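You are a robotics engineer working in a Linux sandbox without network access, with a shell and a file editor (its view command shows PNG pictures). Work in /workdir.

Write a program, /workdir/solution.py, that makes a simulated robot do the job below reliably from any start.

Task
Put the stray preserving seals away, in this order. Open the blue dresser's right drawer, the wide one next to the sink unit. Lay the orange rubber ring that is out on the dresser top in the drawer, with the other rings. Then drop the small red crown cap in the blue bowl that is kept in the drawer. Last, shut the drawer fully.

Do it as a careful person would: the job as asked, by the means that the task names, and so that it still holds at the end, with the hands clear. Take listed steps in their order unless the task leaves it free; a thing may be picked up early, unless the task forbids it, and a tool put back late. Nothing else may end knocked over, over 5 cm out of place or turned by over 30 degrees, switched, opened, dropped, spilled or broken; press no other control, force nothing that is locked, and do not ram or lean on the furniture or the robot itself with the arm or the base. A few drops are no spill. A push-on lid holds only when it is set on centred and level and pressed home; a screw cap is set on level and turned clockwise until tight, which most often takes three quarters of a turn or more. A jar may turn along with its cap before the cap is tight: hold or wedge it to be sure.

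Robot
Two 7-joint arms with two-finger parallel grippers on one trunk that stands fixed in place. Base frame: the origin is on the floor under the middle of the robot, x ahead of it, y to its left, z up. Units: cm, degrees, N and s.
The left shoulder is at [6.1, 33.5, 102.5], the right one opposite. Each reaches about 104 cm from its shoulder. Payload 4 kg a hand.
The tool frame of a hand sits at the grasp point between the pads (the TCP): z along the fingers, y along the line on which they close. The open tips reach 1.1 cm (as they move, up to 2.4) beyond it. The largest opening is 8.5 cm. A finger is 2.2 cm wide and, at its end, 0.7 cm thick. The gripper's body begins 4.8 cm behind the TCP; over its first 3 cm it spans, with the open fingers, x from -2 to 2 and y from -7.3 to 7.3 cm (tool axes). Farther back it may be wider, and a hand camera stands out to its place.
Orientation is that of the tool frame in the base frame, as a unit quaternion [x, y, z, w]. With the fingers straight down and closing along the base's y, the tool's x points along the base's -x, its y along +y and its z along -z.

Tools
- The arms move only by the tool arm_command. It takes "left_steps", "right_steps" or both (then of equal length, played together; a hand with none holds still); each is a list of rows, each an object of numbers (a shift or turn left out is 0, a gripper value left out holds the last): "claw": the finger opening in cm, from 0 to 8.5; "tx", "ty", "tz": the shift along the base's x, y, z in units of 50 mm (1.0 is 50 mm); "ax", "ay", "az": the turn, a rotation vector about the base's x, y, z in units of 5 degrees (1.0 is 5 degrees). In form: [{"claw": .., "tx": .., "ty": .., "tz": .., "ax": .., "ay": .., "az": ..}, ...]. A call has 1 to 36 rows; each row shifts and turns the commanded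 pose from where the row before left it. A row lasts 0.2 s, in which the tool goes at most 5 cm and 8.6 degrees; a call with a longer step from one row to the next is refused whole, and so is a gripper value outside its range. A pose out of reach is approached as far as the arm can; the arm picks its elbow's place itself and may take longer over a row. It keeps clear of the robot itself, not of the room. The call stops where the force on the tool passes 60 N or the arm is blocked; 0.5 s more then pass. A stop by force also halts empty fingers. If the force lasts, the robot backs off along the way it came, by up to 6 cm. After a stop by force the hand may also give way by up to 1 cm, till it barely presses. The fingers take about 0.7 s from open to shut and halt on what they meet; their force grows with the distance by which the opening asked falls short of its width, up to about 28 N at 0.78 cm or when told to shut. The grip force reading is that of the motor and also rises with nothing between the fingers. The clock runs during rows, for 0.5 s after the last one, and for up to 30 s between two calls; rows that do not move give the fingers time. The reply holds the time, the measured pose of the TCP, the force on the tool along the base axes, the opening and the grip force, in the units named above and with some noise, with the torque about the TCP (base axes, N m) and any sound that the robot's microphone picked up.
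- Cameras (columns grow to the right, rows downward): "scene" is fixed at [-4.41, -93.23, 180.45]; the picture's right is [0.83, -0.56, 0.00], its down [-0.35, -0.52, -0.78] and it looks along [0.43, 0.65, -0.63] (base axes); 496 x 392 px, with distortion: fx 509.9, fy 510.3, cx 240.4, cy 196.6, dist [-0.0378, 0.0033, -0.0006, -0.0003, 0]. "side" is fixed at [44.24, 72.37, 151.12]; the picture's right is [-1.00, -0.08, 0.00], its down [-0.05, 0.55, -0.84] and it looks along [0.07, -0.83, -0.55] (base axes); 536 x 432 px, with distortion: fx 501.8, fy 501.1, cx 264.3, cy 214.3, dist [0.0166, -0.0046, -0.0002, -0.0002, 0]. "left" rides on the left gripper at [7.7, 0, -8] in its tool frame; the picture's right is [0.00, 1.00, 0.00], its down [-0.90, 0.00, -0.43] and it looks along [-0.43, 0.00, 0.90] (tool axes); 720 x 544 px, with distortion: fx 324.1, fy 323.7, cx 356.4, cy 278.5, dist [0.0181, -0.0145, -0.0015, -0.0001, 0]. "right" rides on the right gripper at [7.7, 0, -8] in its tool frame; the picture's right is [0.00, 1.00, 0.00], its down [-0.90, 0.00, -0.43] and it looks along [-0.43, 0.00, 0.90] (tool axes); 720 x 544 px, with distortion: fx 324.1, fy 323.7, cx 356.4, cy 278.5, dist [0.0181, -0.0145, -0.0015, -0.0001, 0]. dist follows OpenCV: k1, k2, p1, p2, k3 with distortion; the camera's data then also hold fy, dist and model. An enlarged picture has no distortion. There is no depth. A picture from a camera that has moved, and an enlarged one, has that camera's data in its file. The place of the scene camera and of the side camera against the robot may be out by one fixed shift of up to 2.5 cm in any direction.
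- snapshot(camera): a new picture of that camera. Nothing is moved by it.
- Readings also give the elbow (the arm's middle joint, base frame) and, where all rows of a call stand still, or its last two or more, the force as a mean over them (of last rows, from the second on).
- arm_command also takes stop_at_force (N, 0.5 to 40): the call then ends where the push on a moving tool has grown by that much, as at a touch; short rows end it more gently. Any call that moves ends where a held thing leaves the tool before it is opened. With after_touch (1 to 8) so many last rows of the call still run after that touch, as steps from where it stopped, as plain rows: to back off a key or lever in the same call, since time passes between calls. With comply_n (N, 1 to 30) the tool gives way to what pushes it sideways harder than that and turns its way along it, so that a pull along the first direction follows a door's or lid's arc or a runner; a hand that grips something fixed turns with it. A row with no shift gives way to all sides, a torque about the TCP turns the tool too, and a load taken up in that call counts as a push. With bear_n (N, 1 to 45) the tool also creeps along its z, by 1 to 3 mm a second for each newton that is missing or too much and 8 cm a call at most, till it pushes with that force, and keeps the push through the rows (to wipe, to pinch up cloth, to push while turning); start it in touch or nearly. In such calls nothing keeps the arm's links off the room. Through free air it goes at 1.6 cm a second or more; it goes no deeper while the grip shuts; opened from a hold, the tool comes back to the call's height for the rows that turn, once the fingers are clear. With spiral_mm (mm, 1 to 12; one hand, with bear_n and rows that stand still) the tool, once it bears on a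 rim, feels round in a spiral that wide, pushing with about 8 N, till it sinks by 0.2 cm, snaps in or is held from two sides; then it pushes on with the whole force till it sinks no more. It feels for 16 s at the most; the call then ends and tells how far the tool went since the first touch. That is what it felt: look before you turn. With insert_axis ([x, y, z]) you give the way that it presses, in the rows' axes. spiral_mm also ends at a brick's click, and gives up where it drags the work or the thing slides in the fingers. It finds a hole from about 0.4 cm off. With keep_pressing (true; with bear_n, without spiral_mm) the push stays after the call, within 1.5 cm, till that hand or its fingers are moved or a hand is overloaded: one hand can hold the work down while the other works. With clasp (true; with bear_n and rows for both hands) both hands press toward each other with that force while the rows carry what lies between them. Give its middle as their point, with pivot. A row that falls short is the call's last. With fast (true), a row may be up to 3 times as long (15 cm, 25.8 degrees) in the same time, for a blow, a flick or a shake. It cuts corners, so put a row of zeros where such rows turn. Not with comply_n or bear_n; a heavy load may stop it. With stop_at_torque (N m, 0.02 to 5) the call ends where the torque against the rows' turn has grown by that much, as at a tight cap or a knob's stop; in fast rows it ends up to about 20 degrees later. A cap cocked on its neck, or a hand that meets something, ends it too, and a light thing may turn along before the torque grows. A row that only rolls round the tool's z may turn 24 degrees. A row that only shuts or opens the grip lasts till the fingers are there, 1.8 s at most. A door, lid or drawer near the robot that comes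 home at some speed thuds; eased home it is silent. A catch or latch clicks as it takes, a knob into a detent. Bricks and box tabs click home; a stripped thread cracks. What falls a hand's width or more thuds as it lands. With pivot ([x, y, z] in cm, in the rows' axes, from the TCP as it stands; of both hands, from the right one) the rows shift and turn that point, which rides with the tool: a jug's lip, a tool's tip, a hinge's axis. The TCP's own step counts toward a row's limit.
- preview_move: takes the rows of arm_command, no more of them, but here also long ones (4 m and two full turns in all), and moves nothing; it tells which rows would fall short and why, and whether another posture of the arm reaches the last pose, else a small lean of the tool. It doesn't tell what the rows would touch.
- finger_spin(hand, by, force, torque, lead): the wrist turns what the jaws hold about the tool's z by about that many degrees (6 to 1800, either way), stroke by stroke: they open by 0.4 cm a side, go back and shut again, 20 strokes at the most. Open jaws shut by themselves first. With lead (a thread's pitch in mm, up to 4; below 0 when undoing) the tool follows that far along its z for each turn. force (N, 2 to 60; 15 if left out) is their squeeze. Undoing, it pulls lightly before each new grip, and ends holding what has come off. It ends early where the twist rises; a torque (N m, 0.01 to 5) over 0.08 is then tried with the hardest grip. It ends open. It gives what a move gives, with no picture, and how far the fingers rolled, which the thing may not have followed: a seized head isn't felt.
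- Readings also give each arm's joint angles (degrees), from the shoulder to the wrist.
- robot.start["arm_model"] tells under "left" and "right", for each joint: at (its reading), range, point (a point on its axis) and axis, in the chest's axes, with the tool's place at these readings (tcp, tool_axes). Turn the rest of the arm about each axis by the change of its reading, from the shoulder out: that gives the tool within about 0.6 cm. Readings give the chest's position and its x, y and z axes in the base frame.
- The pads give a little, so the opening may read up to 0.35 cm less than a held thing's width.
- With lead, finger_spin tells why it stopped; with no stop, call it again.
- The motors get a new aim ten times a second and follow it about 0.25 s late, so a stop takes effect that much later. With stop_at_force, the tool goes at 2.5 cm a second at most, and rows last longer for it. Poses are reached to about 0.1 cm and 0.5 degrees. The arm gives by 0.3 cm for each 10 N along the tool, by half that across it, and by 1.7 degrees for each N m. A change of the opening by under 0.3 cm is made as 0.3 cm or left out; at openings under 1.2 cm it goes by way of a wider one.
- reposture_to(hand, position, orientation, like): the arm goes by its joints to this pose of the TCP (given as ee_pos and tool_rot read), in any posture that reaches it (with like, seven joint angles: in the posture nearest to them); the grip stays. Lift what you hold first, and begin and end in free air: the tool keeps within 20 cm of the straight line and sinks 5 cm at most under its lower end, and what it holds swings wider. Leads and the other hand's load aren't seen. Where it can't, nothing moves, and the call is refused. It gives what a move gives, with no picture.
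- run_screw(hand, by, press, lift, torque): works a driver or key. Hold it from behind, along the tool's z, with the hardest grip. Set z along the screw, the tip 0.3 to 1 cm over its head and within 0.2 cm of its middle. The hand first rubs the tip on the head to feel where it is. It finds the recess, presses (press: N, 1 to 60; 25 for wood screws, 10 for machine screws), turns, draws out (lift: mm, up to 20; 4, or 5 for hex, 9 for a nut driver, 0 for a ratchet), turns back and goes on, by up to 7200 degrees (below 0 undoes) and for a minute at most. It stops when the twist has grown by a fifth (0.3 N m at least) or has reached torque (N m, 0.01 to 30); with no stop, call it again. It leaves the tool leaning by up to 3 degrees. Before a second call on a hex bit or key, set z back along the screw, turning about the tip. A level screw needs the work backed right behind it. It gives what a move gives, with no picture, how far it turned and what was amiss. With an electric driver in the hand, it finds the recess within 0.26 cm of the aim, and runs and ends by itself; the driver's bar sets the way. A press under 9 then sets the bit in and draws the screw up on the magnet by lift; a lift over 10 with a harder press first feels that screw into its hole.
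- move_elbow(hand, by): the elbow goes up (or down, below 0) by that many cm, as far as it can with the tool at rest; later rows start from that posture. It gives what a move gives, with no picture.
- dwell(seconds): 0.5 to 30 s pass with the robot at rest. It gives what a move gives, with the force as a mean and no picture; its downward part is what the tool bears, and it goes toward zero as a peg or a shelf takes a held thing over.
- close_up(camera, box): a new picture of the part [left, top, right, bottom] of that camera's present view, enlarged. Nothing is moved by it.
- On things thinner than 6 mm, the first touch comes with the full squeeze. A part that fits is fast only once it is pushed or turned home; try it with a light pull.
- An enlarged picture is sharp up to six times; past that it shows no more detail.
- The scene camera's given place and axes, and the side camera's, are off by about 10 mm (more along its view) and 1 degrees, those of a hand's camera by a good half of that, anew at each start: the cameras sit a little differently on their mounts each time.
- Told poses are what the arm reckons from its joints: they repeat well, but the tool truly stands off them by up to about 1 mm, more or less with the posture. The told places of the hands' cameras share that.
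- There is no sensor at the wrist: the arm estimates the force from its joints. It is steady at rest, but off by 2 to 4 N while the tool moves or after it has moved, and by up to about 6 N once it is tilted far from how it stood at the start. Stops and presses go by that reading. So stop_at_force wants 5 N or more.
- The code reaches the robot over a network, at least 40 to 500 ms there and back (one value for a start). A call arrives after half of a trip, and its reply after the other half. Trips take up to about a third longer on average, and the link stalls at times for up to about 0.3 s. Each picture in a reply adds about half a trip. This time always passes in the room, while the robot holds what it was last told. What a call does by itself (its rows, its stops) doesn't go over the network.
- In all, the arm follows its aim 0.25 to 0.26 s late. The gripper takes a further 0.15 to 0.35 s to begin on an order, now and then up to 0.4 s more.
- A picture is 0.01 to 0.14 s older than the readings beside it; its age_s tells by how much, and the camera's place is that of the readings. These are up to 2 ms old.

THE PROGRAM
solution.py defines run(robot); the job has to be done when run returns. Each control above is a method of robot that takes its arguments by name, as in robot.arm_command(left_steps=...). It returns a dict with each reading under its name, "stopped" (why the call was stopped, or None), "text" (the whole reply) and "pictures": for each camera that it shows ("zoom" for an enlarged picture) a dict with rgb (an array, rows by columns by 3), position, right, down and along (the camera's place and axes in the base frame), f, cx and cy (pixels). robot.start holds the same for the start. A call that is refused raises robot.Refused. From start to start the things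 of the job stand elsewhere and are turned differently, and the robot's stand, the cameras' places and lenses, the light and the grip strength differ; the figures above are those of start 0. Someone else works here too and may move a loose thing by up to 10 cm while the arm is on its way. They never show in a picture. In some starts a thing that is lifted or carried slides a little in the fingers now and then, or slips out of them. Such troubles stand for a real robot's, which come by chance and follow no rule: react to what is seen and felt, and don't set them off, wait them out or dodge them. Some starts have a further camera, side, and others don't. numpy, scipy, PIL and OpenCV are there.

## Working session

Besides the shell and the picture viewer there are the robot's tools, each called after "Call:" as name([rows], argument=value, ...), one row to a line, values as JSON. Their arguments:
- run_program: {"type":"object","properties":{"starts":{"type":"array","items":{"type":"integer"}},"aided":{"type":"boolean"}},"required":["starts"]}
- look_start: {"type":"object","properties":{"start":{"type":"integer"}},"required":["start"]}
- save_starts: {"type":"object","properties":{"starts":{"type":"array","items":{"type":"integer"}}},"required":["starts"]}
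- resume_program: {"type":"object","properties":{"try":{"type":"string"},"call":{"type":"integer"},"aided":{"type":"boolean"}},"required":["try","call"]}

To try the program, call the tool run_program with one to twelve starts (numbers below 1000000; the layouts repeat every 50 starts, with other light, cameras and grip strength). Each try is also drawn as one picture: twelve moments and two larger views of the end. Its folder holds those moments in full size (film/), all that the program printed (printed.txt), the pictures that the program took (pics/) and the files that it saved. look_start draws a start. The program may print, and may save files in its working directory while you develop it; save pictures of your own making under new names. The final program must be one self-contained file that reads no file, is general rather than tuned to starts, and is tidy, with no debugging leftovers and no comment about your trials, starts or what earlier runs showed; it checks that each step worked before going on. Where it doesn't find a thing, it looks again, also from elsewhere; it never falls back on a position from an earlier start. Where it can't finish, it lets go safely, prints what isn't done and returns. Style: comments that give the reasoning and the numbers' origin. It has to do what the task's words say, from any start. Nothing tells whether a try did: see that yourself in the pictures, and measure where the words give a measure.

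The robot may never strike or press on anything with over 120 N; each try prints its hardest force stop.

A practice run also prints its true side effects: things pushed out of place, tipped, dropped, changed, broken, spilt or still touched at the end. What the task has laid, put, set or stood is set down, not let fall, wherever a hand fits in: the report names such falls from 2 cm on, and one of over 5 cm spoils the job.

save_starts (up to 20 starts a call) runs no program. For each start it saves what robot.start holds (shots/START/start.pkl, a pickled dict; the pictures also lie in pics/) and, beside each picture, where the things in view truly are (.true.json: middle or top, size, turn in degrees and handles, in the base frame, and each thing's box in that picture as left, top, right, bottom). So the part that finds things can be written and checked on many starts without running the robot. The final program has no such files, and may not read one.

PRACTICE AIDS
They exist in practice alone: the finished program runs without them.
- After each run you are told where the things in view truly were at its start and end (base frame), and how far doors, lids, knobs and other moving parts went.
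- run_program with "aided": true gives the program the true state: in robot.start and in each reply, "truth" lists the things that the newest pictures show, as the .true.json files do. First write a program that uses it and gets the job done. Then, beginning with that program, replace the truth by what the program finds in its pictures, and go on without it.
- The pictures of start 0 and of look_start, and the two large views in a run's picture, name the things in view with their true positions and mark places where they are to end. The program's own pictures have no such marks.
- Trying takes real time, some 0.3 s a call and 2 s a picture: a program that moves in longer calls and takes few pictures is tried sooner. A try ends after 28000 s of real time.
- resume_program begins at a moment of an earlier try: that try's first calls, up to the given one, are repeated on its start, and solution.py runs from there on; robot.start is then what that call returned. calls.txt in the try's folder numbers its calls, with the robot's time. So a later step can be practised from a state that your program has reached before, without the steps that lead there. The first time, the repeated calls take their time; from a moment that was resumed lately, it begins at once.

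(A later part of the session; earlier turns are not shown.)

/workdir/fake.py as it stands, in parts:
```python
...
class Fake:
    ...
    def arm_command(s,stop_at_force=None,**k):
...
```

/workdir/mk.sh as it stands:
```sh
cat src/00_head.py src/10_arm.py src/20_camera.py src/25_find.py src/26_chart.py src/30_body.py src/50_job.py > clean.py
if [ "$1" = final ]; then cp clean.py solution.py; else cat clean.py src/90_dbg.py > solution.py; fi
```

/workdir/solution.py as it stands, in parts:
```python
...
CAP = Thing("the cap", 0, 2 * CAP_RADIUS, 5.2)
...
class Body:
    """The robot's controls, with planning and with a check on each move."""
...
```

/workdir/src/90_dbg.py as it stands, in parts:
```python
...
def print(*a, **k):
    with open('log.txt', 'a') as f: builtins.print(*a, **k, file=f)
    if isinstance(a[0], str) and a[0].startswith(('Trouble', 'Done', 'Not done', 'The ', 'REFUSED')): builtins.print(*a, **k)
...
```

Call:
run_program(starts=[3042,3092,3142], aided=false)

```text
start 3042: the program ran to its end; ended at 270 s after 110 calls; force stops 0; side effects: none; picture: runs/032_start3042/film.png
truly, at the start (base frame, cm): dresser right drawer middle [71.0, -27.3, 75.0], slid to 0.0 (shut 0.0, open 32.2); rubber jar ring middle [65.2, -19.5, 89.3], turned 44.0 degrees; red crown cap middle [82.1, -1.1, 89.3], turned 55.0 degrees; glass cleaner trigger middle [53.4, -59.6, 101.6], turned to -0.0 degrees (shut 0.0, open 22.0)
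truly, at the end (base frame, cm): dresser right drawer middle [71.0, -27.3, 75.0], slid to -0.0 (shut 0.0, open 32.2); rubber jar ring middle [71.2, -37.6, 73.9], turned 43.0 degrees; red crown cap middle [71.1, -51.0, 74.3], turned 38.0 degrees; kernel bowl middle [71.2, -52.5, 75.7], turned -37.0 degrees
truly, parts that move: dresser right drawer slides from 0 (shut) to 322 (open) mm: 0 at the start, 0 to 308.5 on the way, -0 at the end; glass cleaner trigger turns from 0 (shut) to 22 (open) degrees: -0 at the start, -0 to -0 on the way, -0 at the end; dresser right door turns from 0 (shut) to 95 (open) degrees: 0 at the start, 0 to 0 on the way, -0 at the end; dresser upper right door turns from 0 (shut) to 95 (open) degrees: 0 at the start, 0 to 0 on the way, 0 at the end; sink drawer slides from 0 (shut) to 334 (open) mm: 0 at the start, 0 to 0 on the way, 0 at the end; descaler spray trigger turns from 0 (shut) to 22 (open) degrees: -0 at the start, -0 to -0 on the way, -0 at the end; dresser left drawer slides from 0 (shut) to 322 (open) mm: 0 at the start, 0 to 0 on the way, 0 at the end
Done: the ring and the cap are put away and the drawer is shut.

start 3092: the program ran to its end; ended at 258 s after 107 calls; force stops 0; side effects: none; picture: runs/032_start3092/film.png
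truly, at the start (base frame, cm): dresser right drawer middle [71.0, -27.3, 75.0], slid to 0.0 (shut 0.0, open 32.2); rubber jar ring middle [65.2, -19.5, 89.3], turned 44.0 degrees; red crown cap middle [82.1, -1.1, 89.3], turned 55.0 degrees; glass cleaner trigger middle [53.4, -59.6, 101.6], turned to -0.0 degrees (shut 0.0, open 22.0); glass cleaner middle [55.1, -62.0, 96.1], turned -145.0 degrees; steel pot lid middle [76.0, -51.3, 91.1], turned 135.0 degrees; bike cleaner trigger middle [46.0, -69.8, 109.6], turned to -0.0 degrees (shut 0.0, open 22.0)
truly, at the end (base frame, cm): dresser right drawer middle [71.0, -27.3, 75.0], slid to -0.0 (shut 0.0, open 32.2); rubber jar ring middle [71.4, -38.0, 73.9], turned 39.0 degrees; red crown cap middle [70.7, -51.7, 74.3], turned 37.0 degrees; kernel bowl middle [71.2, -52.6, 75.7], turned -37.0 degrees
truly, parts that move: dresser right drawer slides from 0 (shut) to 322 (open) mm: 0 at the start, 0 to 308.2 on the way, -0 at the end; glass cleaner trigger turns from 0 (shut) to 22 (open) degrees: -0 at the start, -0 to -0 on the way, -0 at the end; bike cleaner trigger turns from 0 (shut) to 22 (open) degrees: -0 at the start, -0 to -0 on the way, -0 at the end; dresser right door turns from 0 (shut) to 95 (open) degrees: 0 at the start, 0 to 0 on the way, -0 at the end; descaler spray trigger turns from 0 (shut) to 22 (open) degrees: -0 at the start, -0 to -0 on the way, -0 at the end; sink drawer slides from 0 (shut) to 334 (open) mm: 0 at the start, 0 to 0 on the way, 0 at the end; dresser left drawer slides from 0 (shut) to 322 (open) mm: 0 at the start, 0 to 0 on the way, 0 at the end
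Done: the ring and the cap are put away and the drawer is shut.

start 3142: the program ran to its end; ended at 250 s after 110 calls; force stops 0; side effects: none; picture: runs/032_start3142/film.png
truly, at the start (base frame, cm): dresser right drawer middle [71.0, -27.3, 75.0], slid to 0.0 (shut 0.0, open 32.2); rubber jar ring middle [65.2, -19.5, 89.3], turned 44.0 degrees; red crown cap middle [82.1, -1.1, 89.3], turned 55.0 degrees; glass cleaner trigger middle [53.4, -59.6, 101.6], turned to -0.0 degrees (shut 0.0, open 22.0)
truly, at the end (base frame, cm): dresser right drawer middle [71.0, -27.3, 75.0], slid to -0.0 (shut 0.0, open 32.2); rubber jar ring middle [72.4, -39.1, 73.9], turned 35.0 degrees; red crown cap middle [70.8, -51.6, 74.3], turned 38.0 degrees; kernel bowl middle [71.2, -52.5, 75.7], turned -37.0 degrees
truly, parts that move: dresser right drawer slides from 0 (shut) to 322 (open) mm: 0 at the start, 0 to 309.7 on the way, -0 at the end; glass cleaner trigger turns from 0 (shut) to 22 (open) degrees: -0 at the start, -0 to -0 on the way, -0 at the end; dresser right door turns from 0 (shut) to 95 (open) degrees: 0 at the start, 0 to 0 on the way, -0 at the end; sink drawer slides from 0 (shut) to 334 (open) mm: 0 at the start, 0 to 0 on the way, 0 at the end; descaler spray trigger turns from 0 (shut) to 22 (open) degrees: -0 at the start, -0 to -0 on the way, -0 at the end; dresser left drawer slides from 0 (shut) to 322 (open) mm: 0 at the start, 0 to 0 on the way, 0 at the end; dresser upper right door turns from 0 (shut) to 95 (open) degrees: 0 at the start, 0 to 0 on the way, 0 at the end
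Done: the ring and the cap are put away and the drawer is shut.
```

```bash
cd /workdir && for d in runs/032_*; do echo "== $d"; grep -E "HEIGHT|PUSHED|GRIP|FEEL|RAIL|NEAR|PLAN the (ring|cap)|INBOWL" $d/log.txt | cut -c1-75 | tr '\n' ';'; echo; done
```

```text
== runs/032_start3042
FEEL False [-1.47, 0.02, 71.75];FEEL True [-0.42, -0.06, 71.72];GRIP 1.2;RAIL [60.22, -16.54, -44.89];FEEL False [-4.07, 0.0, 81.08];PLAN the ring right 2.85 best 2.85 (30, 0) (30, 0) [-9.0, -3.0, 88.0] [30, ;FEEL True [6.23, 5.88, 89.91];GRIP 0.69;HEIGHT {'left': 0.0, 'right': 0.36};FEEL True [-7.47, -2.63, 74.03];PLAN the cap left 5.92 best 5.92 (30, 0) (58, -15) [-0.0, -17.0, 79.0] [26,;FEEL True [5.28, 26.54, 89.56];GRIP 3.04;HEIGHT {'left': -0.0, 'right': 0.36};FEEL False [1.71, -17.04, 77.58];INBOWL True view 13;PUSHED 14.03;FEEL True [-0.71, -0.06, 79.61];PUSHED 0.01;
== runs/032_start3092
FEEL False [-1.52, 6.94, 71.82];FEEL True [-0.11, 6.91, 71.79];GRIP 1.2;RAIL [60.42, -16.68, -44.72];FEEL False [-4.18, -0.05, 81.08];PLAN the ring right 2.83 best 2.83 (30, 0) (30, 0) [-8.0, -3.0, 88.0] [29, ;FEEL True [6.02, 5.51, 89.56];GRIP 0.64;HEIGHT {'left': 0.0, 'right': 0.01};FEEL True [-6.79, -3.13, 74.16];PLAN the cap left 6.0 best 6.0 (30, 0) (58, -15) [-0.0, -17.0, 79.0] [27, 5;FEEL True [5.04, 26.37, 89.6];GRIP 3.04;HEIGHT {'left': 0.05, 'right': 0.01};FEEL False [1.8, -17.58, 77.65];INBOWL True view 13;PUSHED 13.96;FEEL True [-0.78, -0.09, 79.6];PUSHED 0.08;
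== runs/032_start3142
FEEL False [-1.44, -0.0, 71.84];FEEL True [-0.25, -0.02, 71.78];GRIP 1.2;RAIL [60.13, -17.0, -45.29];FEEL False [-4.06, -0.02, 80.96];PLAN the ring right 2.83 best 2.83 (30, 0) (30, 0) [-7.0, -3.0, 88.0] [30, ;FEEL True [6.23, 5.96, 89.54];GRIP 0.6;HEIGHT {'left': 0.0, 'right': -0.0};FEEL True [-5.15, -2.93, 74.21];PLAN the cap left 6.0 best 6.0 (30, 0) (58, -15) [-0.0, -17.0, 79.0] [28, 5;FEEL True [4.91, 26.84, 89.52];GRIP 3.04;HEIGHT {'left': -0.03, 'right': -0.0};FEEL False [1.77, -17.14, 77.54];INBOWL True view 13;PUSHED 13.9;FEEL True [-0.72, -0.02, 79.63];PUSHED 0.02;
```

```bash
cd /workdir && sh mk.sh && cat >> solution.py <<'E'

_rank = Body.rank
Body.rank = lambda b, ways, opening: _rank(b, [w for w in ways if w.side == 'right' or opening != CAP.opening], opening)
E
```

```text
(no output)
```

Call:
run_program(starts=[3042], aided=false)

```text
start 3042: the program ran to its end; ended at 238 s after 100 calls; force stops 0; side effects: none; picture: runs/033_start3042/film.png
truly, at the start (base frame, cm): dresser right drawer middle [71.0, -27.3, 75.0], slid to 0.0 (shut 0.0, open 32.2); rubber jar ring middle [65.2, -19.5, 89.3], turned 44.0 degrees; red crown cap middle [82.1, -1.1, 89.3], turned 55.0 degrees; glass cleaner trigger middle [53.4, -59.6, 101.6], turned to -0.0 degrees (shut 0.0, open 22.0)
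truly, at the end (base frame, cm): dresser right drawer middle [71.0, -27.3, 75.0], slid to -0.0 (shut 0.0, open 32.2); rubber jar ring middle [72.2, -39.4, 73.9], turned 40.0 degrees; red crown cap middle [70.9, -51.5, 74.3], turned 3.0 degrees
truly, parts that move: dresser right drawer slides from 0 (shut) to 322 (open) mm: 0 at the start, 0 to 310.2 on the way, -0 at the end; glass cleaner trigger turns from 0 (shut) to 22 (open) degrees: -0 at the start, -0 to -0 on the way, -0 at the end; dresser right door turns from 0 (shut) to 95 (open) degrees: 0 at the start, 0 to 0 on the way, -0 at the end; descaler spray trigger turns from 0 (shut) to 22 (open) degrees: -0 at the start, -0 to -0 on the way, -0 at the end; dresser left drawer slides from 0 (shut) to 322 (open) mm: 0 at the start, 0 to 0 on the way, 0 at the end; sink drawer slides from 0 (shut) to 334 (open) mm: 0 at the start, 0 to 0 on the way, 0 at the end
Done: the ring and the cap are put away and the drawer is shut.
```

```bash
cd /workdir && for d in runs/033_*; do echo "== $d"; grep -E "HEIGHT|PUSHED|GRIP|FEEL|NEAR|PLAN the (ring|cap)|INBOWL|Trouble" $d/log.txt | cut -c1-75 | tr '\n' ';'; echo; done
```

```text
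== runs/033_start3042
FEEL False [-1.43, -0.08, 71.81];FEEL True [-0.42, -0.04, 71.8];GRIP 1.2;FEEL False [-4.02, 0.01, 81.02];PLAN the ring right 2.88 best 2.88 (30, 0) (30, 0) [-7.0, -3.0, 88.0] [30, ;FEEL True [6.33, 5.8, 89.9];GRIP 0.64;HEIGHT {'left': 0.0, 'right': 0.35};FEEL True [-5.42, -3.22, 74.09];PLAN the cap right 6.48 best 6.48 (40, 30) (58, -15) [-0.0, -17.0, 79.0] [2;FEEL True [5.07, 27.17, 89.84];GRIP 3.08;HEIGHT {'left': 0.0, 'right': 0.47};FEEL False [1.33, -17.04, 77.45];INBOWL True view 13;PUSHED 14.06;FEEL True [-0.72, 0.02, 79.62];PUSHED 0.01;
```

```bash
cd /workdir && rm -rf src_v5 && cp -r src src_v5 && sh mk.sh final && cmp clean.py solution.py && cp solution.py final_v5.py && grep -nE "pickle|open\(|truth|builtins|import os|\.pkl|log\.txt|_rank" solution.py; diff final_v4.py solution.py | grep '^>'
```

```text
>         self.variety = 0.0    # chance added to the costs, so as not to repeat a way that failed,
>         self.shunned = None   # and the hand that is dearer by as much again
>         # How much too high each arm tells its hand to be, as last felt on a known surface.
>         self.height_error = dict.fromkeys(SIDES, 0.0)
>         return make_pose(axes, self.reading[f"{side}_ee_pos"] - self.height_error[side] * UP)
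> 
>     def picture(self, side):
>         picture = self.robot.snapshot(camera=side)["pictures"][side]
>         return {**picture, "position": picture["position"] - self.height_error[side] * UP}
>         extra = self.chance.random(len(ways)) + [way.side == self.shunned for way in ways]
>         ways = [way._replace(cost=way.cost + self.variety * more) for way, more in zip(ways, extra)]
> POSE_ERROR = 0.8      # allowed for, as an arm only reckons its hand's place from its joints
>         view = View(picture or self.body.picture(side), self.errors[side])
>             pictures = {side: body.picture(side) for side in SIDES}
>         dresser = self.locate({side: self.body.picture(side)})
>         # If a second push gets no farther, what is left is the arm's own error.
>         allowed = POSE_ERROR if dresser.drawn > start - 0.2 else 0.3
>         if until == 0 and (not stopped or dresser.drawn > allowed):
>         near = self.aim(thing, side, centre, 2.0)
>         above = (POSE_ERROR + 0.3) * UP
>         body.go(side, shifted(grasp, longer + above), speed=6)
>         if body.feel(side, -2 * above):
>             error = body.height_error[side] + (body.pose(side)[:3, 3] - grasp[:3, 3] - longer)[2]
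>             if error > POSE_ERROR:
>                 raise Trouble(f"a finger came down on something beside {thing.name}")
>             body.height_error[side] = error
>         body.go(side, shifted(grasp, 0.05 * UP))
>             self.body.variety, self.body.shunned = max(attempt - 1, 0), SIDES[attempt % 2]
```

Call:
run_program(starts=[4048,4049,4001,4037,4041,4043,4042,4003,4016,4038,4020,4098], aided=false)

```text
start 4048: the program ran to its end; ended at 329 s after 168 calls; force stops 0; side effects: none; picture: runs/034_start4048/film.png
truly, at the start (base frame, cm): dresser right drawer middle [62.7, 56.9, 75.0], slid to 0.0 (shut 0.0, open 32.2); rubber jar ring middle [45.3, 67.0, 89.3], turned -136.0 degrees; red crown cap middle [61.7, 63.1, 89.3], turned 170.0 degrees; descaler spray middle [38.4, 88.8, 100.0], turned -135.0 degrees
truly, at the end (base frame, cm): dresser right drawer middle [62.7, 56.9, 75.0], slid to -0.0 (shut 0.0, open 32.2); rubber jar ring middle [48.9, 61.9, 73.9], turned -105.0 degrees; red crown cap middle [86.4, 58.2, 74.3], turned 110.0 degrees; descaler spray trigger middle [36.3, 91.0, 106.2], turned to -0.0 degrees (shut 0.0, open 22.0); sponge middle [22.3, 88.8, 90.6]; descaler spray middle [38.4, 88.8, 100.0], turned -135.0 degrees
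truly, parts that move: dresser right drawer slides from 0 (shut) to 322 (open) mm: 0 at the start, 0 to 230.9 on the way, -0 at the end; dresser right door turns from 0 (shut) to 95 (open) degrees: 0 at the start, 0 to 0 on the way, -0 at the end; descaler spray trigger turns from 0 (shut) to 22 (open) degrees: -0 at the start, -0 to -0 on the way, -0 at the end; dresser left drawer slides from 0 (shut) to 322 (open) mm: 0 at the start, 0 to 0 on the way, 0 at the end; sink drawer slides from 0 (shut) to 334 (open) mm: 0 at the start, 0 to 0 on the way, 0 at the end; dresser upper right door turns from 0 (shut) to 95 (open) degrees: 0 at the start, 0 to 0 on the way, 0 at the end
Trouble: the cap was not seen in the bowl.
The cap was let go inside the bowl's rim, and is out of sight since.
Done: the ring and the cap are put away and the drawer is shut.

start 4049: the program ran to its end; ended at 216 s after 107 calls; force stops 0; side effects: none; picture: runs/034_start4049/film.png
truly, at the start (base frame, cm): dresser right drawer middle [79.5, -9.2, 75.0], slid to 0.0 (shut 0.0, open 32.2); rubber jar ring middle [69.1, 11.8, 89.3], turned 13.0 degrees; red crown cap middle [73.1, -7.2, 89.3], turned 28.0 degrees
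truly, at the end (base frame, cm): dresser right drawer middle [79.5, -9.2, 75.0], slid to -0.0 (shut 0.0, open 32.2); rubber jar ring middle [76.9, 8.0, 73.9], turned 14.0 degrees; red crown cap middle [88.2, -23.7, 74.3], turned 28.0 degrees
truly, parts that move: dresser right drawer slides from 0 (shut) to 322 (open) mm: 0 at the start, 0 to 308.7 on the way, -0 at the end; dresser right door turns from 0 (shut) to 95 (open) degrees: 0 at the start, 0 to 0 on the way, -0 at the end; descaler spray trigger turns from 0 (shut) to 22 (open) degrees: -0 at the start, -0 to -0 on the way, -0 at the end; dresser left drawer slides from 0 (shut) to 322 (open) mm: 0 at the start, 0 to 0 on the way, 0 at the end; glass cleaner trigger turns from 0 (shut) to 22 (open) degrees: -0 at the start, -0 to -0 on the way, -0 at the end; sink drawer slides from 0 (shut) to 334 (open) mm: 0 at the start, 0 to 0 on the way, 0 at the end
Done: the ring and the cap are put away and the drawer is shut.

start 4001: the program ran to its end; ended at 376 s after 157 calls; force stops 0; side effects: none; picture: runs/034_start4001/film.png
truly, at the start (base frame, cm): dresser right drawer middle [62.7, 56.9, 75.0], slid to 0.0 (shut 0.0, open 32.2); rubber jar ring middle [44.1, 59.7, 89.3], turned 160.0 degrees; red crown cap middle [57.3, 72.6, 89.3], turned -7.0 degrees; dresser upper right door middle [61.2, 56.3, 150.9], turned to 0.0 degrees (shut 0.0, open 95.0)
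truly, at the end (base frame, cm): dresser right drawer middle [62.7, 56.9, 75.0], slid to -0.0 (shut 0.0, open 32.2); rubber jar ring middle [49.9, 64.0, 73.9], turned -166.0 degrees; red crown cap middle [82.1, 58.1, 74.3], turned -86.0 degrees; kernel bowl middle [83.0, 58.0, 75.7], turned -118.0 degrees; descaler spray trigger middle [36.3, 91.0, 106.2], turned to -0.0 degrees (shut 0.0, open 22.0); sponge middle [22.3, 88.8, 90.6]; descaler spray middle [38.4, 88.8, 100.0], turned -135.0 degrees
truly, parts that move: dresser right drawer slides from 0 (shut) to 322 (open) mm: 0 at the start, 0 to 232.2 on the way, -0 at the end; dresser upper right door turns from 0 (shut) to 95 (open) degrees: 0 at the start, 0 to 0 on the way, 0 at the end; descaler spray trigger turns from 0 (shut) to 22 (open) degrees: -0 at the start, -0 to -0 on the way, -0 at the end; dresser right door turns from 0 (shut) to 95 (open) degrees: 0 at the start, 0 to 0 on the way, -0 at the end; glass cleaner trigger turns from 0 (shut) to 22 (open) degrees: -0 at the start, -0 to -0 on the way, -0 at the end; dresser left drawer slides from 0 (shut) to 322 (open) mm: 0 at the start, 0 to 0 on the way, 0 at the end; bike cleaner trigger turns from 0 (shut) to 22 (open) degrees: -0 at the start, -0 to -0 on the way, -0 at the end
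Done: the ring and the cap are put away and the drawer is shut.

start 4037: the program ran to its end; ended at 337 s after 151 calls; force stops 0; side effects: none; picture: runs/034_start4037/film.png
truly, at the start (base frame, cm): dresser right drawer middle [74.5, 15.8, 75.0], slid to 0.0 (shut 0.0, open 32.2); rubber jar ring middle [84.5, 36.5, 89.3], turned 165.0 degrees; red crown cap middle [87.5, 19.9, 89.3], turned -63.0 degrees
truly, at the end (base frame, cm): dresser right drawer middle [74.5, 15.8, 75.0], slid to -0.0 (shut 0.0, open 32.2); rubber jar ring middle [83.0, 8.4, 73.9], turned 133.0 degrees; red crown cap middle [92.1, 2.8, 74.3], turned -61.0 degrees; kernel bowl middle [93.6, 2.7, 75.7], turned 15.0 degrees
truly, parts that move: dresser right drawer slides from 0 (shut) to 322 (open) mm: 0 at the start, 0 to 308.2 on the way, -0 at the end; dresser right door turns from 0 (shut) to 95 (open) degrees: 0 at the start, 0 to 0 on the way, -0 at the end; descaler spray trigger turns from 0 (shut) to 22 (open) degrees: -0 at the start, -0 to -0 on the way, -0 at the end; glass cleaner trigger turns from 0 (shut) to 22 (open) degrees: -0 at the start, -0 to -0 on the way, -0 at the end; dresser upper right door turns from 0 (shut) to 95 (open) degrees: 0 at the start, 0 to 0 on the way, 0 at the end; dresser left drawer slides from 0 (shut) to 322 (open) mm: 0 at the start, 0 to 0 on the way, 0 at the end
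Done: the ring and the cap are put away and the drawer is shut.

start 4041: the program ran to its end; ended at 297 s after 130 calls; force stops 0; side effects: none; picture: runs/034_start4041/film.png
truly, at the start (base frame, cm): dresser right drawer middle [66.2, 53.3, 75.0], slid to 0.0 (shut 0.0, open 32.2); rubber jar ring middle [50.8, 72.2, 89.3], turned -172.0 degrees; red crown cap middle [68.0, 63.5, 89.3], turned 150.0 degrees
truly, at the end (base frame, cm): dresser right drawer middle [66.2, 53.3, 75.0], slid to -0.0 (shut 0.0, open 32.2); rubber jar ring middle [52.2, 58.7, 73.9], turned -149.0 degrees; red crown cap middle [82.6, 50.7, 74.3], turned 144.0 degrees; kernel bowl middle [83.6, 51.3, 75.7], turned -47.0 degrees; sponge middle [25.9, 85.3, 90.6]; descaler spray trigger middle [39.8, 87.5, 106.2], turned to -0.0 degrees (shut 0.0, open 22.0); descaler spray middle [42.0, 85.3, 100.0], turned -135.0 degrees
truly, parts that move: dresser right drawer slides from 0 (shut) to 322 (open) mm: 0 at the start, 0 to 264.9 on the way, -0 at the end; descaler spray trigger turns from 0 (shut) to 22 (open) degrees: -0 at the start, -0 to -0 on the way, -0 at the end; dresser right door turns from 0 (shut) to 95 (open) degrees: 0 at the start, 0 to 0 on the way, -0 at the end; sink left door turns from 0 (shut) to 95 (open) degrees: 0 at the start, 0 to 0 on the way, 0 at the end; dresser upper right door turns from 0 (shut) to 95 (open) degrees: 0 at the start, 0 to 0 on the way, 0 at the end; pegs drawer slides from 0 (shut) to 130 (open) mm: 0 at the start, 0 to 0 on the way, 0 at the end; glass cleaner trigger turns from 0 (shut) to 22 (open) degrees: -0 at the start, -0 to -0 on the way, -0 at the end; labels drawer slides from 0 (shut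) to 130 (open) mm: 0 at the start, 0 to 0 on the way, 0 at the end
Done: the ring and the cap are put away and the drawer is shut.

start 4043: the program ran to its end; ended at 315 s after 135 calls; force stops 0; side effects: none; picture: runs/034_start4043/film.png
truly, at the start (base frame, cm): dresser right drawer middle [76.8, 21.5, 75.0], slid to 0.0 (shut 0.0, open 32.2); rubber jar ring middle [70.4, 46.1, 89.3], turned 116.0 degrees; red crown cap middle [65.2, 18.8, 89.3], turned -22.0 degrees; descaler spray trigger middle [50.4, 55.7, 106.2], turned to -0.0 degrees (shut 0.0, open 22.0); descaler spray middle [52.6, 53.5, 100.0], turned -135.0 degrees; sponge middle [36.5, 53.5, 90.6]
truly, at the end (base frame, cm): dresser right drawer middle [76.8, 21.5, 75.0], slid to -0.0 (shut 0.0, open 32.2); rubber jar ring middle [88.0, 22.4, 73.9], turned 118.0 degrees; red crown cap middle [100.6, 20.5, 74.3], turned -17.0 degrees; sponge middle [36.5, 53.5, 90.6]; descaler spray middle [52.6, 53.5, 100.0], turned -135.0 degrees; descaler spray trigger middle [50.4, 55.7, 106.2], turned to -0.0 degrees (shut 0.0, open 22.0)
truly, parts that move: dresser right drawer slides from 0 (shut) to 322 (open) mm: 0 at the start, 0 to 310.3 on the way, -0 at the end; descaler spray trigger turns from 0 (shut) to 22 (open) degrees: -0 at the start, -0 to -0 on the way, -0 at the end; dresser right door turns from 0 (shut) to 95 (open) degrees: 0 at the start, 0 to 0 on the way, -0 at the end; pegs drawer slides from 0 (shut) to 130 (open) mm: 0 at the start, 0 to 0 on the way, 0 at the end; dresser left drawer slides from 0 (shut) to 322 (open) mm: 0 at the start, 0 to 0 on the way, 0 at the end; dresser upper left door turns from 0 (shut) to 95 (open) degrees: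 0 at the start, 0 to 0 on the way, 0 at the end; glass cleaner trigger turns from 0 (shut) to 22 (open) degrees: -0 at the start, -0 to -0 on the way, -0 at the end
Trouble: the drawer stopped 0.0 cm short of shut.
Done: the ring and the cap are put away and the drawer is shut.

start 4042: the program ran to its end; ended at 253 s after 126 calls; force stops 0; side effects: none; picture: runs/034_start4042/film.png
truly, at the start (base frame, cm): dresser right drawer middle [71.0, -27.3, 75.0], slid to 0.0 (shut 0.0, open 32.2); rubber jar ring middle [65.2, -19.5, 89.3], turned 44.0 degrees; red crown cap middle [82.1, -1.1, 89.3], turned 55.0 degrees; glass cleaner trigger middle [53.4, -59.6, 101.6], turned to -0.0 degrees (shut 0.0, open 22.0); glass cleaner middle [55.1, -62.0, 96.1], turned -145.0 degrees; steel pot lid middle [76.0, -51.3, 91.1], turned 135.0 degrees
truly, at the end (base frame, cm): dresser right drawer middle [71.0, -27.3, 75.0], slid to -0.0 (shut 0.0, open 32.2); rubber jar ring middle [72.3, -39.3, 73.9], turned 32.0 degrees; red crown cap middle [71.4, -51.7, 74.3], turned 43.0 degrees
truly, parts that move: dresser right drawer slides from 0 (shut) to 322 (open) mm: 0 at the start, 0 to 309.9 on the way, -0 at the end; glass cleaner trigger turns from 0 (shut) to 22 (open) degrees: -0 at the start, -0 to -0 on the way, -0 at the end; dresser right door turns from 0 (shut) to 95 (open) degrees: 0 at the start, 0 to 0 on the way, -0 at the end; descaler spray trigger turns from 0 (shut) to 22 (open) degrees: -0 at the start, -0 to -0 on the way, -0 at the end; dresser upper right door turns from 0 (shut) to 95 (open) degrees: 0 at the start, 0 to 0 on the way, 0 at the end; sink drawer slides from 0 (shut) to 334 (open) mm: 0 at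 the start, 0 to 0 on the way, 0 at the end; dresser left drawer slides from 0 (shut) to 322 (open) mm: 0 at the start, 0 to 0 on the way, 0 at the end
Trouble: the cap slipped out of the fingers.
Done: the ring and the cap are put away and the drawer is shut.

start 4003: the program ran to its end; ended at 231 s after 114 calls; force stops 0; side effects: none; picture: runs/034_start4003/film.png
truly, at the start (base frame, cm): dresser right drawer middle [78.1, -20.3, 75.0], slid to 0.0 (shut 0.0, open 32.2); rubber jar ring middle [83.1, -9.3, 89.3], turned 11.0 degrees; red crown cap middle [69.6, -13.7, 89.3], turned 25.0 degrees
truly, at the end (base frame, cm): dresser right drawer middle [78.1, -20.3, 75.0], slid to -0.0 (shut 0.0, open 32.2); rubber jar ring middle [87.7, -6.3, 73.9], turned 9.0 degrees; red crown cap middle [79.6, -43.3, 74.3], turned 29.0 degrees; kernel bowl middle [79.5, -43.2, 75.7], turned -128.0 degrees; jar spring clip middle [64.7, -21.9, 74.0], turned -21.0 degrees
truly, parts that move: dresser right drawer slides from 0 (shut) to 322 (open) mm: 0 at the start, 0 to 309.4 on the way, -0 at the end; glass cleaner trigger turns from 0 (shut) to 22 (open) degrees: -0 at the start, -0 to -0 on the way, -0 at the end; dresser right door turns from 0 (shut) to 95 (open) degrees: 0 at the start, 0 to 0 on the way, -0 at the end; sink drawer slides from 0 (shut) to 334 (open) mm: 0 at the start, 0 to 0 on the way, 0 at the end; dresser upper right door turns from 0 (shut) to 95 (open) degrees: 0 at the start, 0 to 0 on the way, 0 at the end; descaler spray trigger turns from 0 (shut) to 22 (open) degrees: -0 at the start, -0 to -0 on the way, -0 at the end
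Trouble: the cap no longer lies where it was seen.
Done: the ring and the cap are put away and the drawer is shut.

start 4016: the program ran to its end; ended at 284 s after 140 calls; force stops 0; side effects: none; picture: runs/034_start4016/film.png
truly, at the start (base frame, cm): dresser right drawer middle [69.5, 0.8, 75.0], slid to 0.0 (shut 0.0, open 32.2); rubber jar ring middle [81.9, 27.4, 89.3], turned 125.0 degrees; red crown cap middle [73.6, 7.2, 89.3], turned -116.0 degrees; glass cleaner trigger middle [79.9, -34.4, 101.6], turned to -0.0 degrees (shut 0.0, open 22.0); descaler spray trigger middle [75.0, 43.7, 106.2], turned to -0.0 degrees (shut 0.0, open 22.0); descaler spray middle [75.0, 40.6, 100.0], turned 180.0 degrees
truly, at the end (base frame, cm): dresser right drawer middle [69.5, 0.8, 75.0], slid to -0.0 (shut 0.0, open 32.2); rubber jar ring middle [77.1, -6.5, 73.9], turned 130.0 degrees; red crown cap middle [89.2, -16.6, 74.3], turned -110.0 degrees
truly, parts that move: dresser right drawer slides from 0 (shut) to 322 (open) mm: 0 at the start, 0 to 310.3 on the way, -0 at the end; glass cleaner trigger turns from 0 (shut) to 22 (open) degrees: -0 at the start, -0 to -0 on the way, -0 at the end; descaler spray trigger turns from 0 (shut) to 22 (open) degrees: -0 at the start, -0 to -0 on the way, -0 at the end; bike cleaner trigger turns from 0 (shut) to 22 (open) degrees: -0 at the start, -0 to -0 on the way, -0 at the end; dresser right door turns from 0 (shut) to 95 (open) degrees: 0 at the start, 0 to 0 on the way, 0 at the end; sink drawer slides from 0 (shut) to 334 (open) mm: 0 at the start, 0 to 0 on the way, 0 at the end; pegs drawer slides from 0 (shut) to 130 (open) mm: 0 at the start, 0 to 0 on the way, 0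 at the end; labels drawer slides from 0 (shut) to 130 (open) mm: 0 at the start, 0 to 0 on the way, 0 at the end
Trouble: the cap slipped out of the fingers.
Done: the ring and the cap are put away and the drawer is shut.

start 4038: the program ran to its end; ended at 286 s after 125 calls; force stops 0; side effects: none; picture: runs/034_start4038/film.png
truly, at the start (base frame, cm): dresser right drawer middle [84.5, 5.8, 75.0], slid to 0.0 (shut 0.0, open 32.2); rubber jar ring middle [93.1, 18.0, 89.3], turned -53.0 degrees; red crown cap middle [73.1, 14.9, 89.3], turned -161.0 degrees
truly, at the end (base frame, cm): dresser right drawer middle [84.5, 5.8, 75.0], slid to -0.0 (shut 0.0, open 32.2); rubber jar ring middle [81.4, 22.8, 73.9], turned -46.0 degrees; red crown cap middle [95.6, -7.7, 74.3], turned -153.0 degrees
truly, parts that move: dresser right drawer slides from 0 (shut) to 322 (open) mm: 0 at the start, 0 to 308.1 on the way, -0 at the end; glass cleaner trigger turns from 0 (shut) to 22 (open) degrees: -0 at the start, -0 to -0 on the way, -0 at the end; sink drawer slides from 0 (shut) to 334 (open) mm: 0 at the start, 0 to 0 on the way, 0 at the end; dresser right door turns from 0 (shut) to 95 (open) degrees: 0 at the start, 0 to 0 on the way, -0 at the end; bike cleaner trigger turns from 0 (shut) to 22 (open) degrees: -0 at the start, -0 to -0 on the way, -0 at the end; descaler spray trigger turns from 0 (shut) to 22 (open) degrees: -0 at the start, -0 to -0 on the way, -0 at the end; dresser upper right door turns from 0 (shut) to 95 (open) degrees: 0 at the start, 0 to 0 on the way, 0 at the end; pegs drawer slides from 0 (shut) to 130 (open) mm: 0 at the start, 0 to 0 on the way, 0 at the end
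Done: the ring and the cap are put away and the drawer is shut.

start 4020: the program ran to its end; ended at 267 s after 123 calls; force stops 0; side effects: none; picture: runs/034_start4020/film.png
truly, at the start (base frame, cm): dresser right drawer middle [74.5, -4.2, 75.0], slid to 0.0 (shut 0.0, open 32.2); rubber jar ring middle [80.4, 23.1, 89.3], turned -120.0 degrees; red crown cap middle [59.8, 2.5, 89.3], turned 79.0 degrees; descaler spray trigger middle [80.0, 38.7, 106.2], turned to -0.0 degrees (shut 0.0, open 22.0); descaler spray middle [80.0, 35.6, 100.0], turned 180.0 degrees
truly, at the end (base frame, cm): dresser right drawer middle [74.5, -4.2, 75.0], slid to -0.0 (shut 0.0, open 32.2); rubber jar ring middle [71.5, 12.6, 73.9], turned -132.0 degrees; red crown cap middle [86.5, -18.2, 74.3], turned 38.0 degrees
truly, parts that move: dresser right drawer slides from 0 (shut) to 322 (open) mm: 0 at the start, 0 to 310.6 on the way, -0 at the end; descaler spray trigger turns from 0 (shut) to 22 (open) degrees: -0 at the start, -0 to -0 on the way, -0 at the end; dresser right door turns from 0 (shut) to 95 (open) degrees: 0 at the start, 0 to 0 on the way, -0 at the end; pegs drawer slides from 0 (shut) to 130 (open) mm: 0 at the start, 0 to 0 on the way, 0 at the end; dresser left drawer slides from 0 (shut) to 322 (open) mm: 0 at the start, 0 to 0 on the way, 0 at the end; labels drawer slides from 0 (shut) to 130 (open) mm: 0 at the start, 0 to 0 on the way, 0 at the end; clips drawer slides from 0 (shut) to 130 (open) mm: 0 at the start, 0 to 0 on the way, 0 at the end; glass cleaner trigger turns from 0 (shut) to 22 (open) degrees: -0 at the start, -0 to -0 on the way, -0 at the end
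Done: the ring and the cap are put away and the drawer is shut.

start 4098: the program ran to its end; ended at 341 s after 165 calls; force stops 0; side effects: none; picture: runs/034_start4098/film.png
truly, at the start (base frame, cm): dresser right drawer middle [62.7, 56.9, 75.0], slid to 0.0 (shut 0.0, open 32.2); rubber jar ring middle [45.3, 67.0, 89.3], turned -136.0 degrees; red crown cap middle [61.7, 63.1, 89.3], turned 170.0 degrees
truly, at the end (base frame, cm): dresser right drawer middle [62.7, 56.9, 75.0], slid to -0.0 (shut 0.0, open 32.2); rubber jar ring middle [49.2, 65.5, 73.9], turned -92.0 degrees; red crown cap middle [87.2, 58.3, 74.3], turned 93.0 degrees; descaler spray trigger middle [36.3, 91.0, 106.2], turned to -0.0 degrees (shut 0.0, open 22.0); sponge middle [22.3, 88.8, 90.6]; descaler spray middle [38.4, 88.8, 100.0], turned -135.0 degrees
truly, parts that move: dresser right drawer slides from 0 (shut) to 322 (open) mm: 0 at the start, 0 to 232 on the way, -0 at the end; descaler spray trigger turns from 0 (shut) to 22 (open) degrees: -0 at the start, -0 to -0 on the way, -0 at the end; dresser right door turns from 0 (shut) to 95 (open) degrees: 0 at the start, 0 to 0 on the way, -0 at the end; dresser left drawer slides from 0 (shut) to 322 (open) mm: 0 at the start, 0 to 0 on the way, 0 at the end; dresser upper right door turns from 0 (shut) to 95 (open) degrees: 0 at the start, 0 to 0 on the way, 0 at the end
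Trouble: the cap was not seen in the bowl.
The cap was let go inside the bowl's rim, and is out of sight since.
Done: the ring and the cap are put away and the drawer is shut.
```

```bash
cd /workdir && sh mk.sh
```

```text
(no output)
```

Call:
run_program(starts=[4043,4042,4016], aided=false)

```text
start 4043: the program ran to its end; ended at 305 s after 132 calls; force stops 0; side effects: none; picture: runs/035_start4043/film.png
truly, at the start (base frame, cm): dresser right drawer middle [76.8, 21.5, 75.0], slid to 0.0 (shut 0.0, open 32.2); rubber jar ring middle [70.4, 46.1, 89.3], turned 116.0 degrees; red crown cap middle [65.2, 18.8, 89.3], turned -22.0 degrees; descaler spray trigger middle [50.4, 55.7, 106.2], turned to -0.0 degrees (shut 0.0, open 22.0); descaler spray middle [52.6, 53.5, 100.0], turned -135.0 degrees; sponge middle [36.5, 53.5, 90.6]
truly, at the end (base frame, cm): dresser right drawer middle [76.8, 21.5, 75.0], slid to -0.0 (shut 0.0, open 32.2); rubber jar ring middle [63.0, 32.3, 73.9], turned 119.0 degrees; red crown cap middle [101.2, 21.0, 74.3], turned -22.0 degrees
truly, parts that move: dresser right drawer slides from 0 (shut) to 322 (open) mm: 0 at the start, 0 to 308.9 on the way, -0 at the end; descaler spray trigger turns from 0 (shut) to 22 (open) degrees: -0 at the start, -0 to -0 on the way, -0 at the end; dresser right door turns from 0 (shut) to 95 (open) degrees: 0 at the start, 0 to 0 on the way, -0 at the end; pegs drawer slides from 0 (shut) to 130 (open) mm: 0 at the start, 0 to 0 on the way, 0 at the end; dresser upper left door turns from 0 (shut) to 95 (open) degrees: 0 at the start, 0 to 0 on the way, 0 at the end; dresser left drawer slides from 0 (shut) to 322 (open) mm: 0 at the start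, 0 to 0 on the way, 0 at the end; glass cleaner trigger turns from 0 (shut) to 22 (open) degrees: -0 at the start, -0 to -0 on the way, -0 at the end
Done: the ring and the cap are put away and the drawer is shut.

start 4042: the program ran to its end; ended at 273 s after 142 calls; force stops 0; side effects: none; picture: runs/035_start4042/film.png
truly, at the start (base frame, cm): dresser right drawer middle [71.0, -27.3, 75.0], slid to 0.0 (shut 0.0, open 32.2); rubber jar ring middle [65.2, -19.5, 89.3], turned 44.0 degrees; red crown cap middle [82.1, -1.1, 89.3], turned 55.0 degrees; glass cleaner trigger middle [53.4, -59.6, 101.6], turned to -0.0 degrees (shut 0.0, open 22.0); glass cleaner middle [55.1, -62.0, 96.1], turned -145.0 degrees; steel pot lid middle [76.0, -51.3, 91.1], turned 135.0 degrees
truly, at the end (base frame, cm): dresser right drawer middle [71.0, -27.3, 75.0], slid to -0.0 (shut 0.0, open 32.2); rubber jar ring middle [72.4, -39.2, 73.9], turned 33.0 degrees; red crown cap middle [70.7, -51.0, 74.3], turned 39.0 degrees
truly, parts that move: dresser right drawer slides from 0 (shut) to 322 (open) mm: 0 at the start, 0 to 309.3 on the way, -0 at the end; glass cleaner trigger turns from 0 (shut) to 22 (open) degrees: -0 at the start, -0 to -0 on the way, -0 at the end; dresser right door turns from 0 (shut) to 95 (open) degrees: 0 at the start, 0 to 0 on the way, 0 at the end; descaler spray trigger turns from 0 (shut) to 22 (open) degrees: -0 at the start, -0 to -0 on the way, -0 at the end; dresser upper right door turns from 0 (shut) to 95 (open) degrees: 0 at the start, 0 to 0 on the way, 0 at the end; sink drawer slides from 0 (shut) to 334 (open) mm: 0 at the start, 0 to 0 on the way, 0 at the end; dresser left drawer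 slides from 0 (shut) to 322 (open) mm: 0 at the start, 0 to 0 on the way, 0 at the end
Trouble: the cap no longer lies where it was seen.
Trouble: the cap slipped out of the fingers.
Done: the ring and the cap are put away and the drawer is shut.

start 4016: the program ran to its end; ended at 297 s after 138 calls; force stops 0; side effects: none; picture: runs/035_start4016/film.png
truly, at the start (base frame, cm): dresser right drawer middle [69.5, 0.8, 75.0], slid to 0.0 (shut 0.0, open 32.2); rubber jar ring middle [81.9, 27.4, 89.3], turned 125.0 degrees; red crown cap middle [73.6, 7.2, 89.3], turned -116.0 degrees; glass cleaner trigger middle [79.9, -34.4, 101.6], turned to -0.0 degrees (shut 0.0, open 22.0); descaler spray trigger middle [75.0, 43.7, 106.2], turned to -0.0 degrees (shut 0.0, open 22.0); descaler spray middle [75.0, 40.6, 100.0], turned 180.0 degrees
truly, at the end (base frame, cm): dresser right drawer middle [69.5, 0.8, 75.0], slid to -0.0 (shut 0.0, open 32.2); rubber jar ring middle [65.1, 14.9, 73.9], turned 134.0 degrees; red crown cap middle [88.6, -16.6, 74.3], turned -120.0 degrees
truly, parts that move: dresser right drawer slides from 0 (shut) to 322 (open) mm: 0 at the start, 0 to 308.2 on the way, -0 at the end; glass cleaner trigger turns from 0 (shut) to 22 (open) degrees: -0 at the start, -0 to -0 on the way, -0 at the end; descaler spray trigger turns from 0 (shut) to 22 (open) degrees: -0 at the start, -0 to -0 on the way, -0 at the end; bike cleaner trigger turns from 0 (shut) to 22 (open) degrees: -0 at the start, -0 to -0 on the way, -0 at the end; dresser right door turns from 0 (shut) to 95 (open) degrees: 0 at the start, 0 to 0 on the way, 0 at the end; dresser upper right door turns from 0 (shut) to 95 (open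) degrees: 0 at the start, 0 to 0 on the way, 0 at the end; pegs drawer slides from 0 (shut) to 130 (open) mm: 0 at the start, 0 to 0 on the way, 0 at the end; labels drawer slides from 0 (shut) to 130 (open) mm: 0 at the start, 0 to 0 on the way, 0 at the end
Done: the ring and the cap are put away and the drawer is shut.
```

```bash
cd /workdir && grep -E "^DRESSER|^RAIL|HEIGHT" runs/035_start4043/log.txt | cut -c1-60; awk '/PLAN push/{f=1} f' runs/035_start4043/log.txt | grep -vE "hop err|VIEW" | cut -c1-170 | head -24; for n in 4042 4016; do echo == $n; grep -B6 "slipped" runs/035_start$n/log.txt | cut -c1-200; done
```

```text
DRESSER [66.58, 11.16, 45.26] {'left': [0.25, 0.43, -0.45, 0
RAIL [66.23, 10.8, 45.26]
HEIGHT {'left': 0.02, 'right': 0.0}
HEIGHT {'left': 0.03, 'right': 0.0}
HEIGHT {'left': -0.01, 'right': 0.0}
PLAN push the drawer left 0.41 best 0.41 (50, 0) (50, 0) [-22.0, -0.0, 81.0] [72, 67, -5, 48, -134, -96, 51] r2:1+0 l3:44+69
  t273 l tip [-33.92, 0.03, 79.64] F [-2.1, -1.3, 1.1] o 0.0 24.8 q [72, 71, -5, 49, -134, -92, 48] links 7.2   
  t278 l tip [-14.8, -0.03, 79.65] F [-5.5, -2.5, -0.7] o 0.0 21.6 q [57, 61, -1, 72, -128, -72, 48] links 15.9   
  t280 l tip [-19.56, -0.01, 79.58] F [-2.6, -1.9, -1.3] o 0.0 24.7 q [61, 63, -2, 67, -129, -77, 47] links 14.6   
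PUSHED 14.09
  t284 l tip [-17.33, 0.07, 84.48] F [-0.4, -0.9, -0.1] o 0.0 25.2 q [59, 58, -3, 70, -128, -78, 51] links 15.6   
PLAN push the drawer left 0.07 best 0.07 (50, 0) (50, 0) [-8.0, -0.0, 81.0] [59, 58, -3, 70, -128, -78, 51] r2:1+0 l2:8+0
  t285 l tip [-17.33, -0.02, 79.62] F [-1.1, -1.5, 1.6] o 0.0 24.6 q [59, 63, -3, 69, -128, -76, 47] links 15.6   
  t289 l tip [-2.0, -0.02, 79.59] F [-6.4, -2.4, -0.7] o 0.0 22.4 q [45, 60, -1, 76, -120, -63, 52] links 17.8   
  t297 l tip [-0.68, -0.01, 79.62] F [-4.5, -0.8, -1.4] o 0.0 21.9 q [44, 60, -1, 76, -120, -62, 52] links 17.1 {'stop_at_force': 12} stopped in row 31 (left hand): the f
FEEL True [-0.68, -0.01, 79.62]
  t298 l tip [-5.69, 0.02, 79.6] F [-1.6, -1.1, -1.5] o 0.0 25.0 q [48, 60, -2, 75, -121, -67, 49] links 19.2   
PUSHED 0.0
  t301 l tip [-6.67, 0.01, 80.41] F [-1.5, -1.1, -1.5] o 8.53 0.1 q [48, 60, -2, 75, -121, -67, 49] links 19.2   
  t304 l tip [-21.58, 5.07, 107.91] F [-2.3, -3.2, -1.3] o 8.53 0.2 q [70, 42, 4, 67, -128, -98, 63] links 6.9   
PLAN look at the dresser top left 0.75 best 0.75 (60, 0) (60, 0) [-23.0, 5.0, 108.0] [70, 42, 4, 67, -128, -98, 63] r2:1+0 l2:46+0
DRAWN None view 18
Done: the ring and the cap are put away and the drawer is shut.
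== 4042
  t178 r tip [2.4, 19.72, 89.59] F [-1.1, 1.3, -2.3] o 3.08 22.1 q [31, 59, -7, 42, -144, -69, 106] links 18.9   
GRIP 3.08
  t179 r tip [2.4, 19.74, 91.12] F [-0.9, -0.2, -1.3] o 3.08 22.3 q [31, 59, -8, 40, -144, -71, 107] links 18.4   
  t180 r tip [-0.45, 19.0, 93.89] F [0.8, 0.5, -2.2] o 3.08 21.7 q [33, 55, -8, 42, -144, -73, 105] links 20.8   
  t185 r tip [2.45, -14.83, 92.06] F [-0.2, 1.9, -1.1] o 3.08 21.9 q [18, 16, -4, 119, -134, -35, 92] links 11.0   
  t187 r tip [-8.07, -15.59, 92.01] F [-0.1, 0.1, -1.5] o 0.0 18.1 q [60, 37, 6, 110, -130, -74, 33] links 8.6  stopped in row 9 (right hand): the held thing left the tool; the commanded pose is now t
Trouble: the cap slipped out of the fingers.
== 4016
```

```bash
cd /workdir && sed -n 10,24p runs/034_start4043/calls.txt | tr '\n' ';'; echo; tail -22 runs/034_start4043/calls.txt | tr '\n' ';'; echo;  sed -n 10,24p runs/035_start4043/calls.txt | tr '\n' ';'; grep -m3 FEEL runs/035_start4043/log.txt
```

```text
10 29.6 s arm_command;11 32.2 s arm_command;12 33.1 s arm_command;13 34.8 s arm_command;14 37.3 s arm_command;15 38.7 s arm_command;16 39.8 s arm_command;17 43.5 s arm_command;18 45.7 s reposture_to;19 47.9 s reposture_to;20 50.6 s reposture_to;21 51.5 s arm_command;22 55.5 s arm_command;23 61.1 s arm_command;24 62.3 s arm_command;
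114 264.5 s arm_command;115 266.3 s arm_command;116 271.0 s arm_command;117 272.4 s arm_command;118 275.3 s reposture_to;119 276.3 s arm_command;120 278.0 s arm_command;121 282.0 s arm_command;122 289.0 s arm_command;123 290.4 s arm_command;124 291.3 s arm_command;125 294.1 s reposture_to;126 295.1 s arm_command;127 296.8 s arm_command;128 298.0 s arm_command;129 304.1 s arm_command;130 305.6 s arm_command;131 308.4 s arm_command;132 310.9 s reposture_to;133 313.2 s reposture_to;134 314.2 s arm_command;135 314.4 s snapshot;
10 28.6 s arm_command;11 31.3 s arm_command;12 32.2 s arm_command;13 33.8 s arm_command;14 36.3 s arm_command;15 37.7 s arm_command;16 38.6 s arm_command;17 42.2 s arm_command;18 44.5 s reposture_to;19 46.7 s reposture_to;20 49.4 s reposture_to;21 50.4 s arm_command;22 54.4 s arm_command;23 59.9 s arm_command;24 61.1 s arm_command;FEEL False [-1.53, -0.0, 71.74]
FEEL True [-0.51, -0.07, 71.72]
FEEL False [-4.16, 0.12, 80.85]
```

```bash
cd /workdir && cat > solution.py <<'E'
import numpy as np
from scipy.spatial.transform import Rotation
def run(robot):
    inward = np.array([np.sqrt(.5), np.sqrt(.5), 0]); front = np.array([76.8, 21.5, 0]) - 15 * inward
    r = robot.start
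    side = min(('left', 'right'), key=lambda s: r[s + '_opening'])
    def show(r):
        R = Rotation.from_quat(r[side + '_tool_rot']).as_matrix()
        tip = np.array(r[side + '_ee_pos']) + 2.37 * R[:, 2]
        corner = 1.1 * abs(R[:, 0] @ inward) + 0.7 * abs(R[:, 1] @ inward)
        print(side, 'corner x %.2f z %.2f F %.1f' % ((tip - front) @ inward + corner, tip[2], np.array(r[side + '_wrist_force']) @ inward), (r['stopped'] or '')[:40])
    show(r)
    row = dict(zip(('tx', 'ty', 'tz'), (inward * 0.08 / 5).tolist()))
    show(robot.arm_command(**{side + '_steps': [row] * 31}, stop_at_force=12))
    show(robot.arm_command(**{side + '_steps': [row] * 15}, stop_at_force=12))
E
```

```text
(no output)
```

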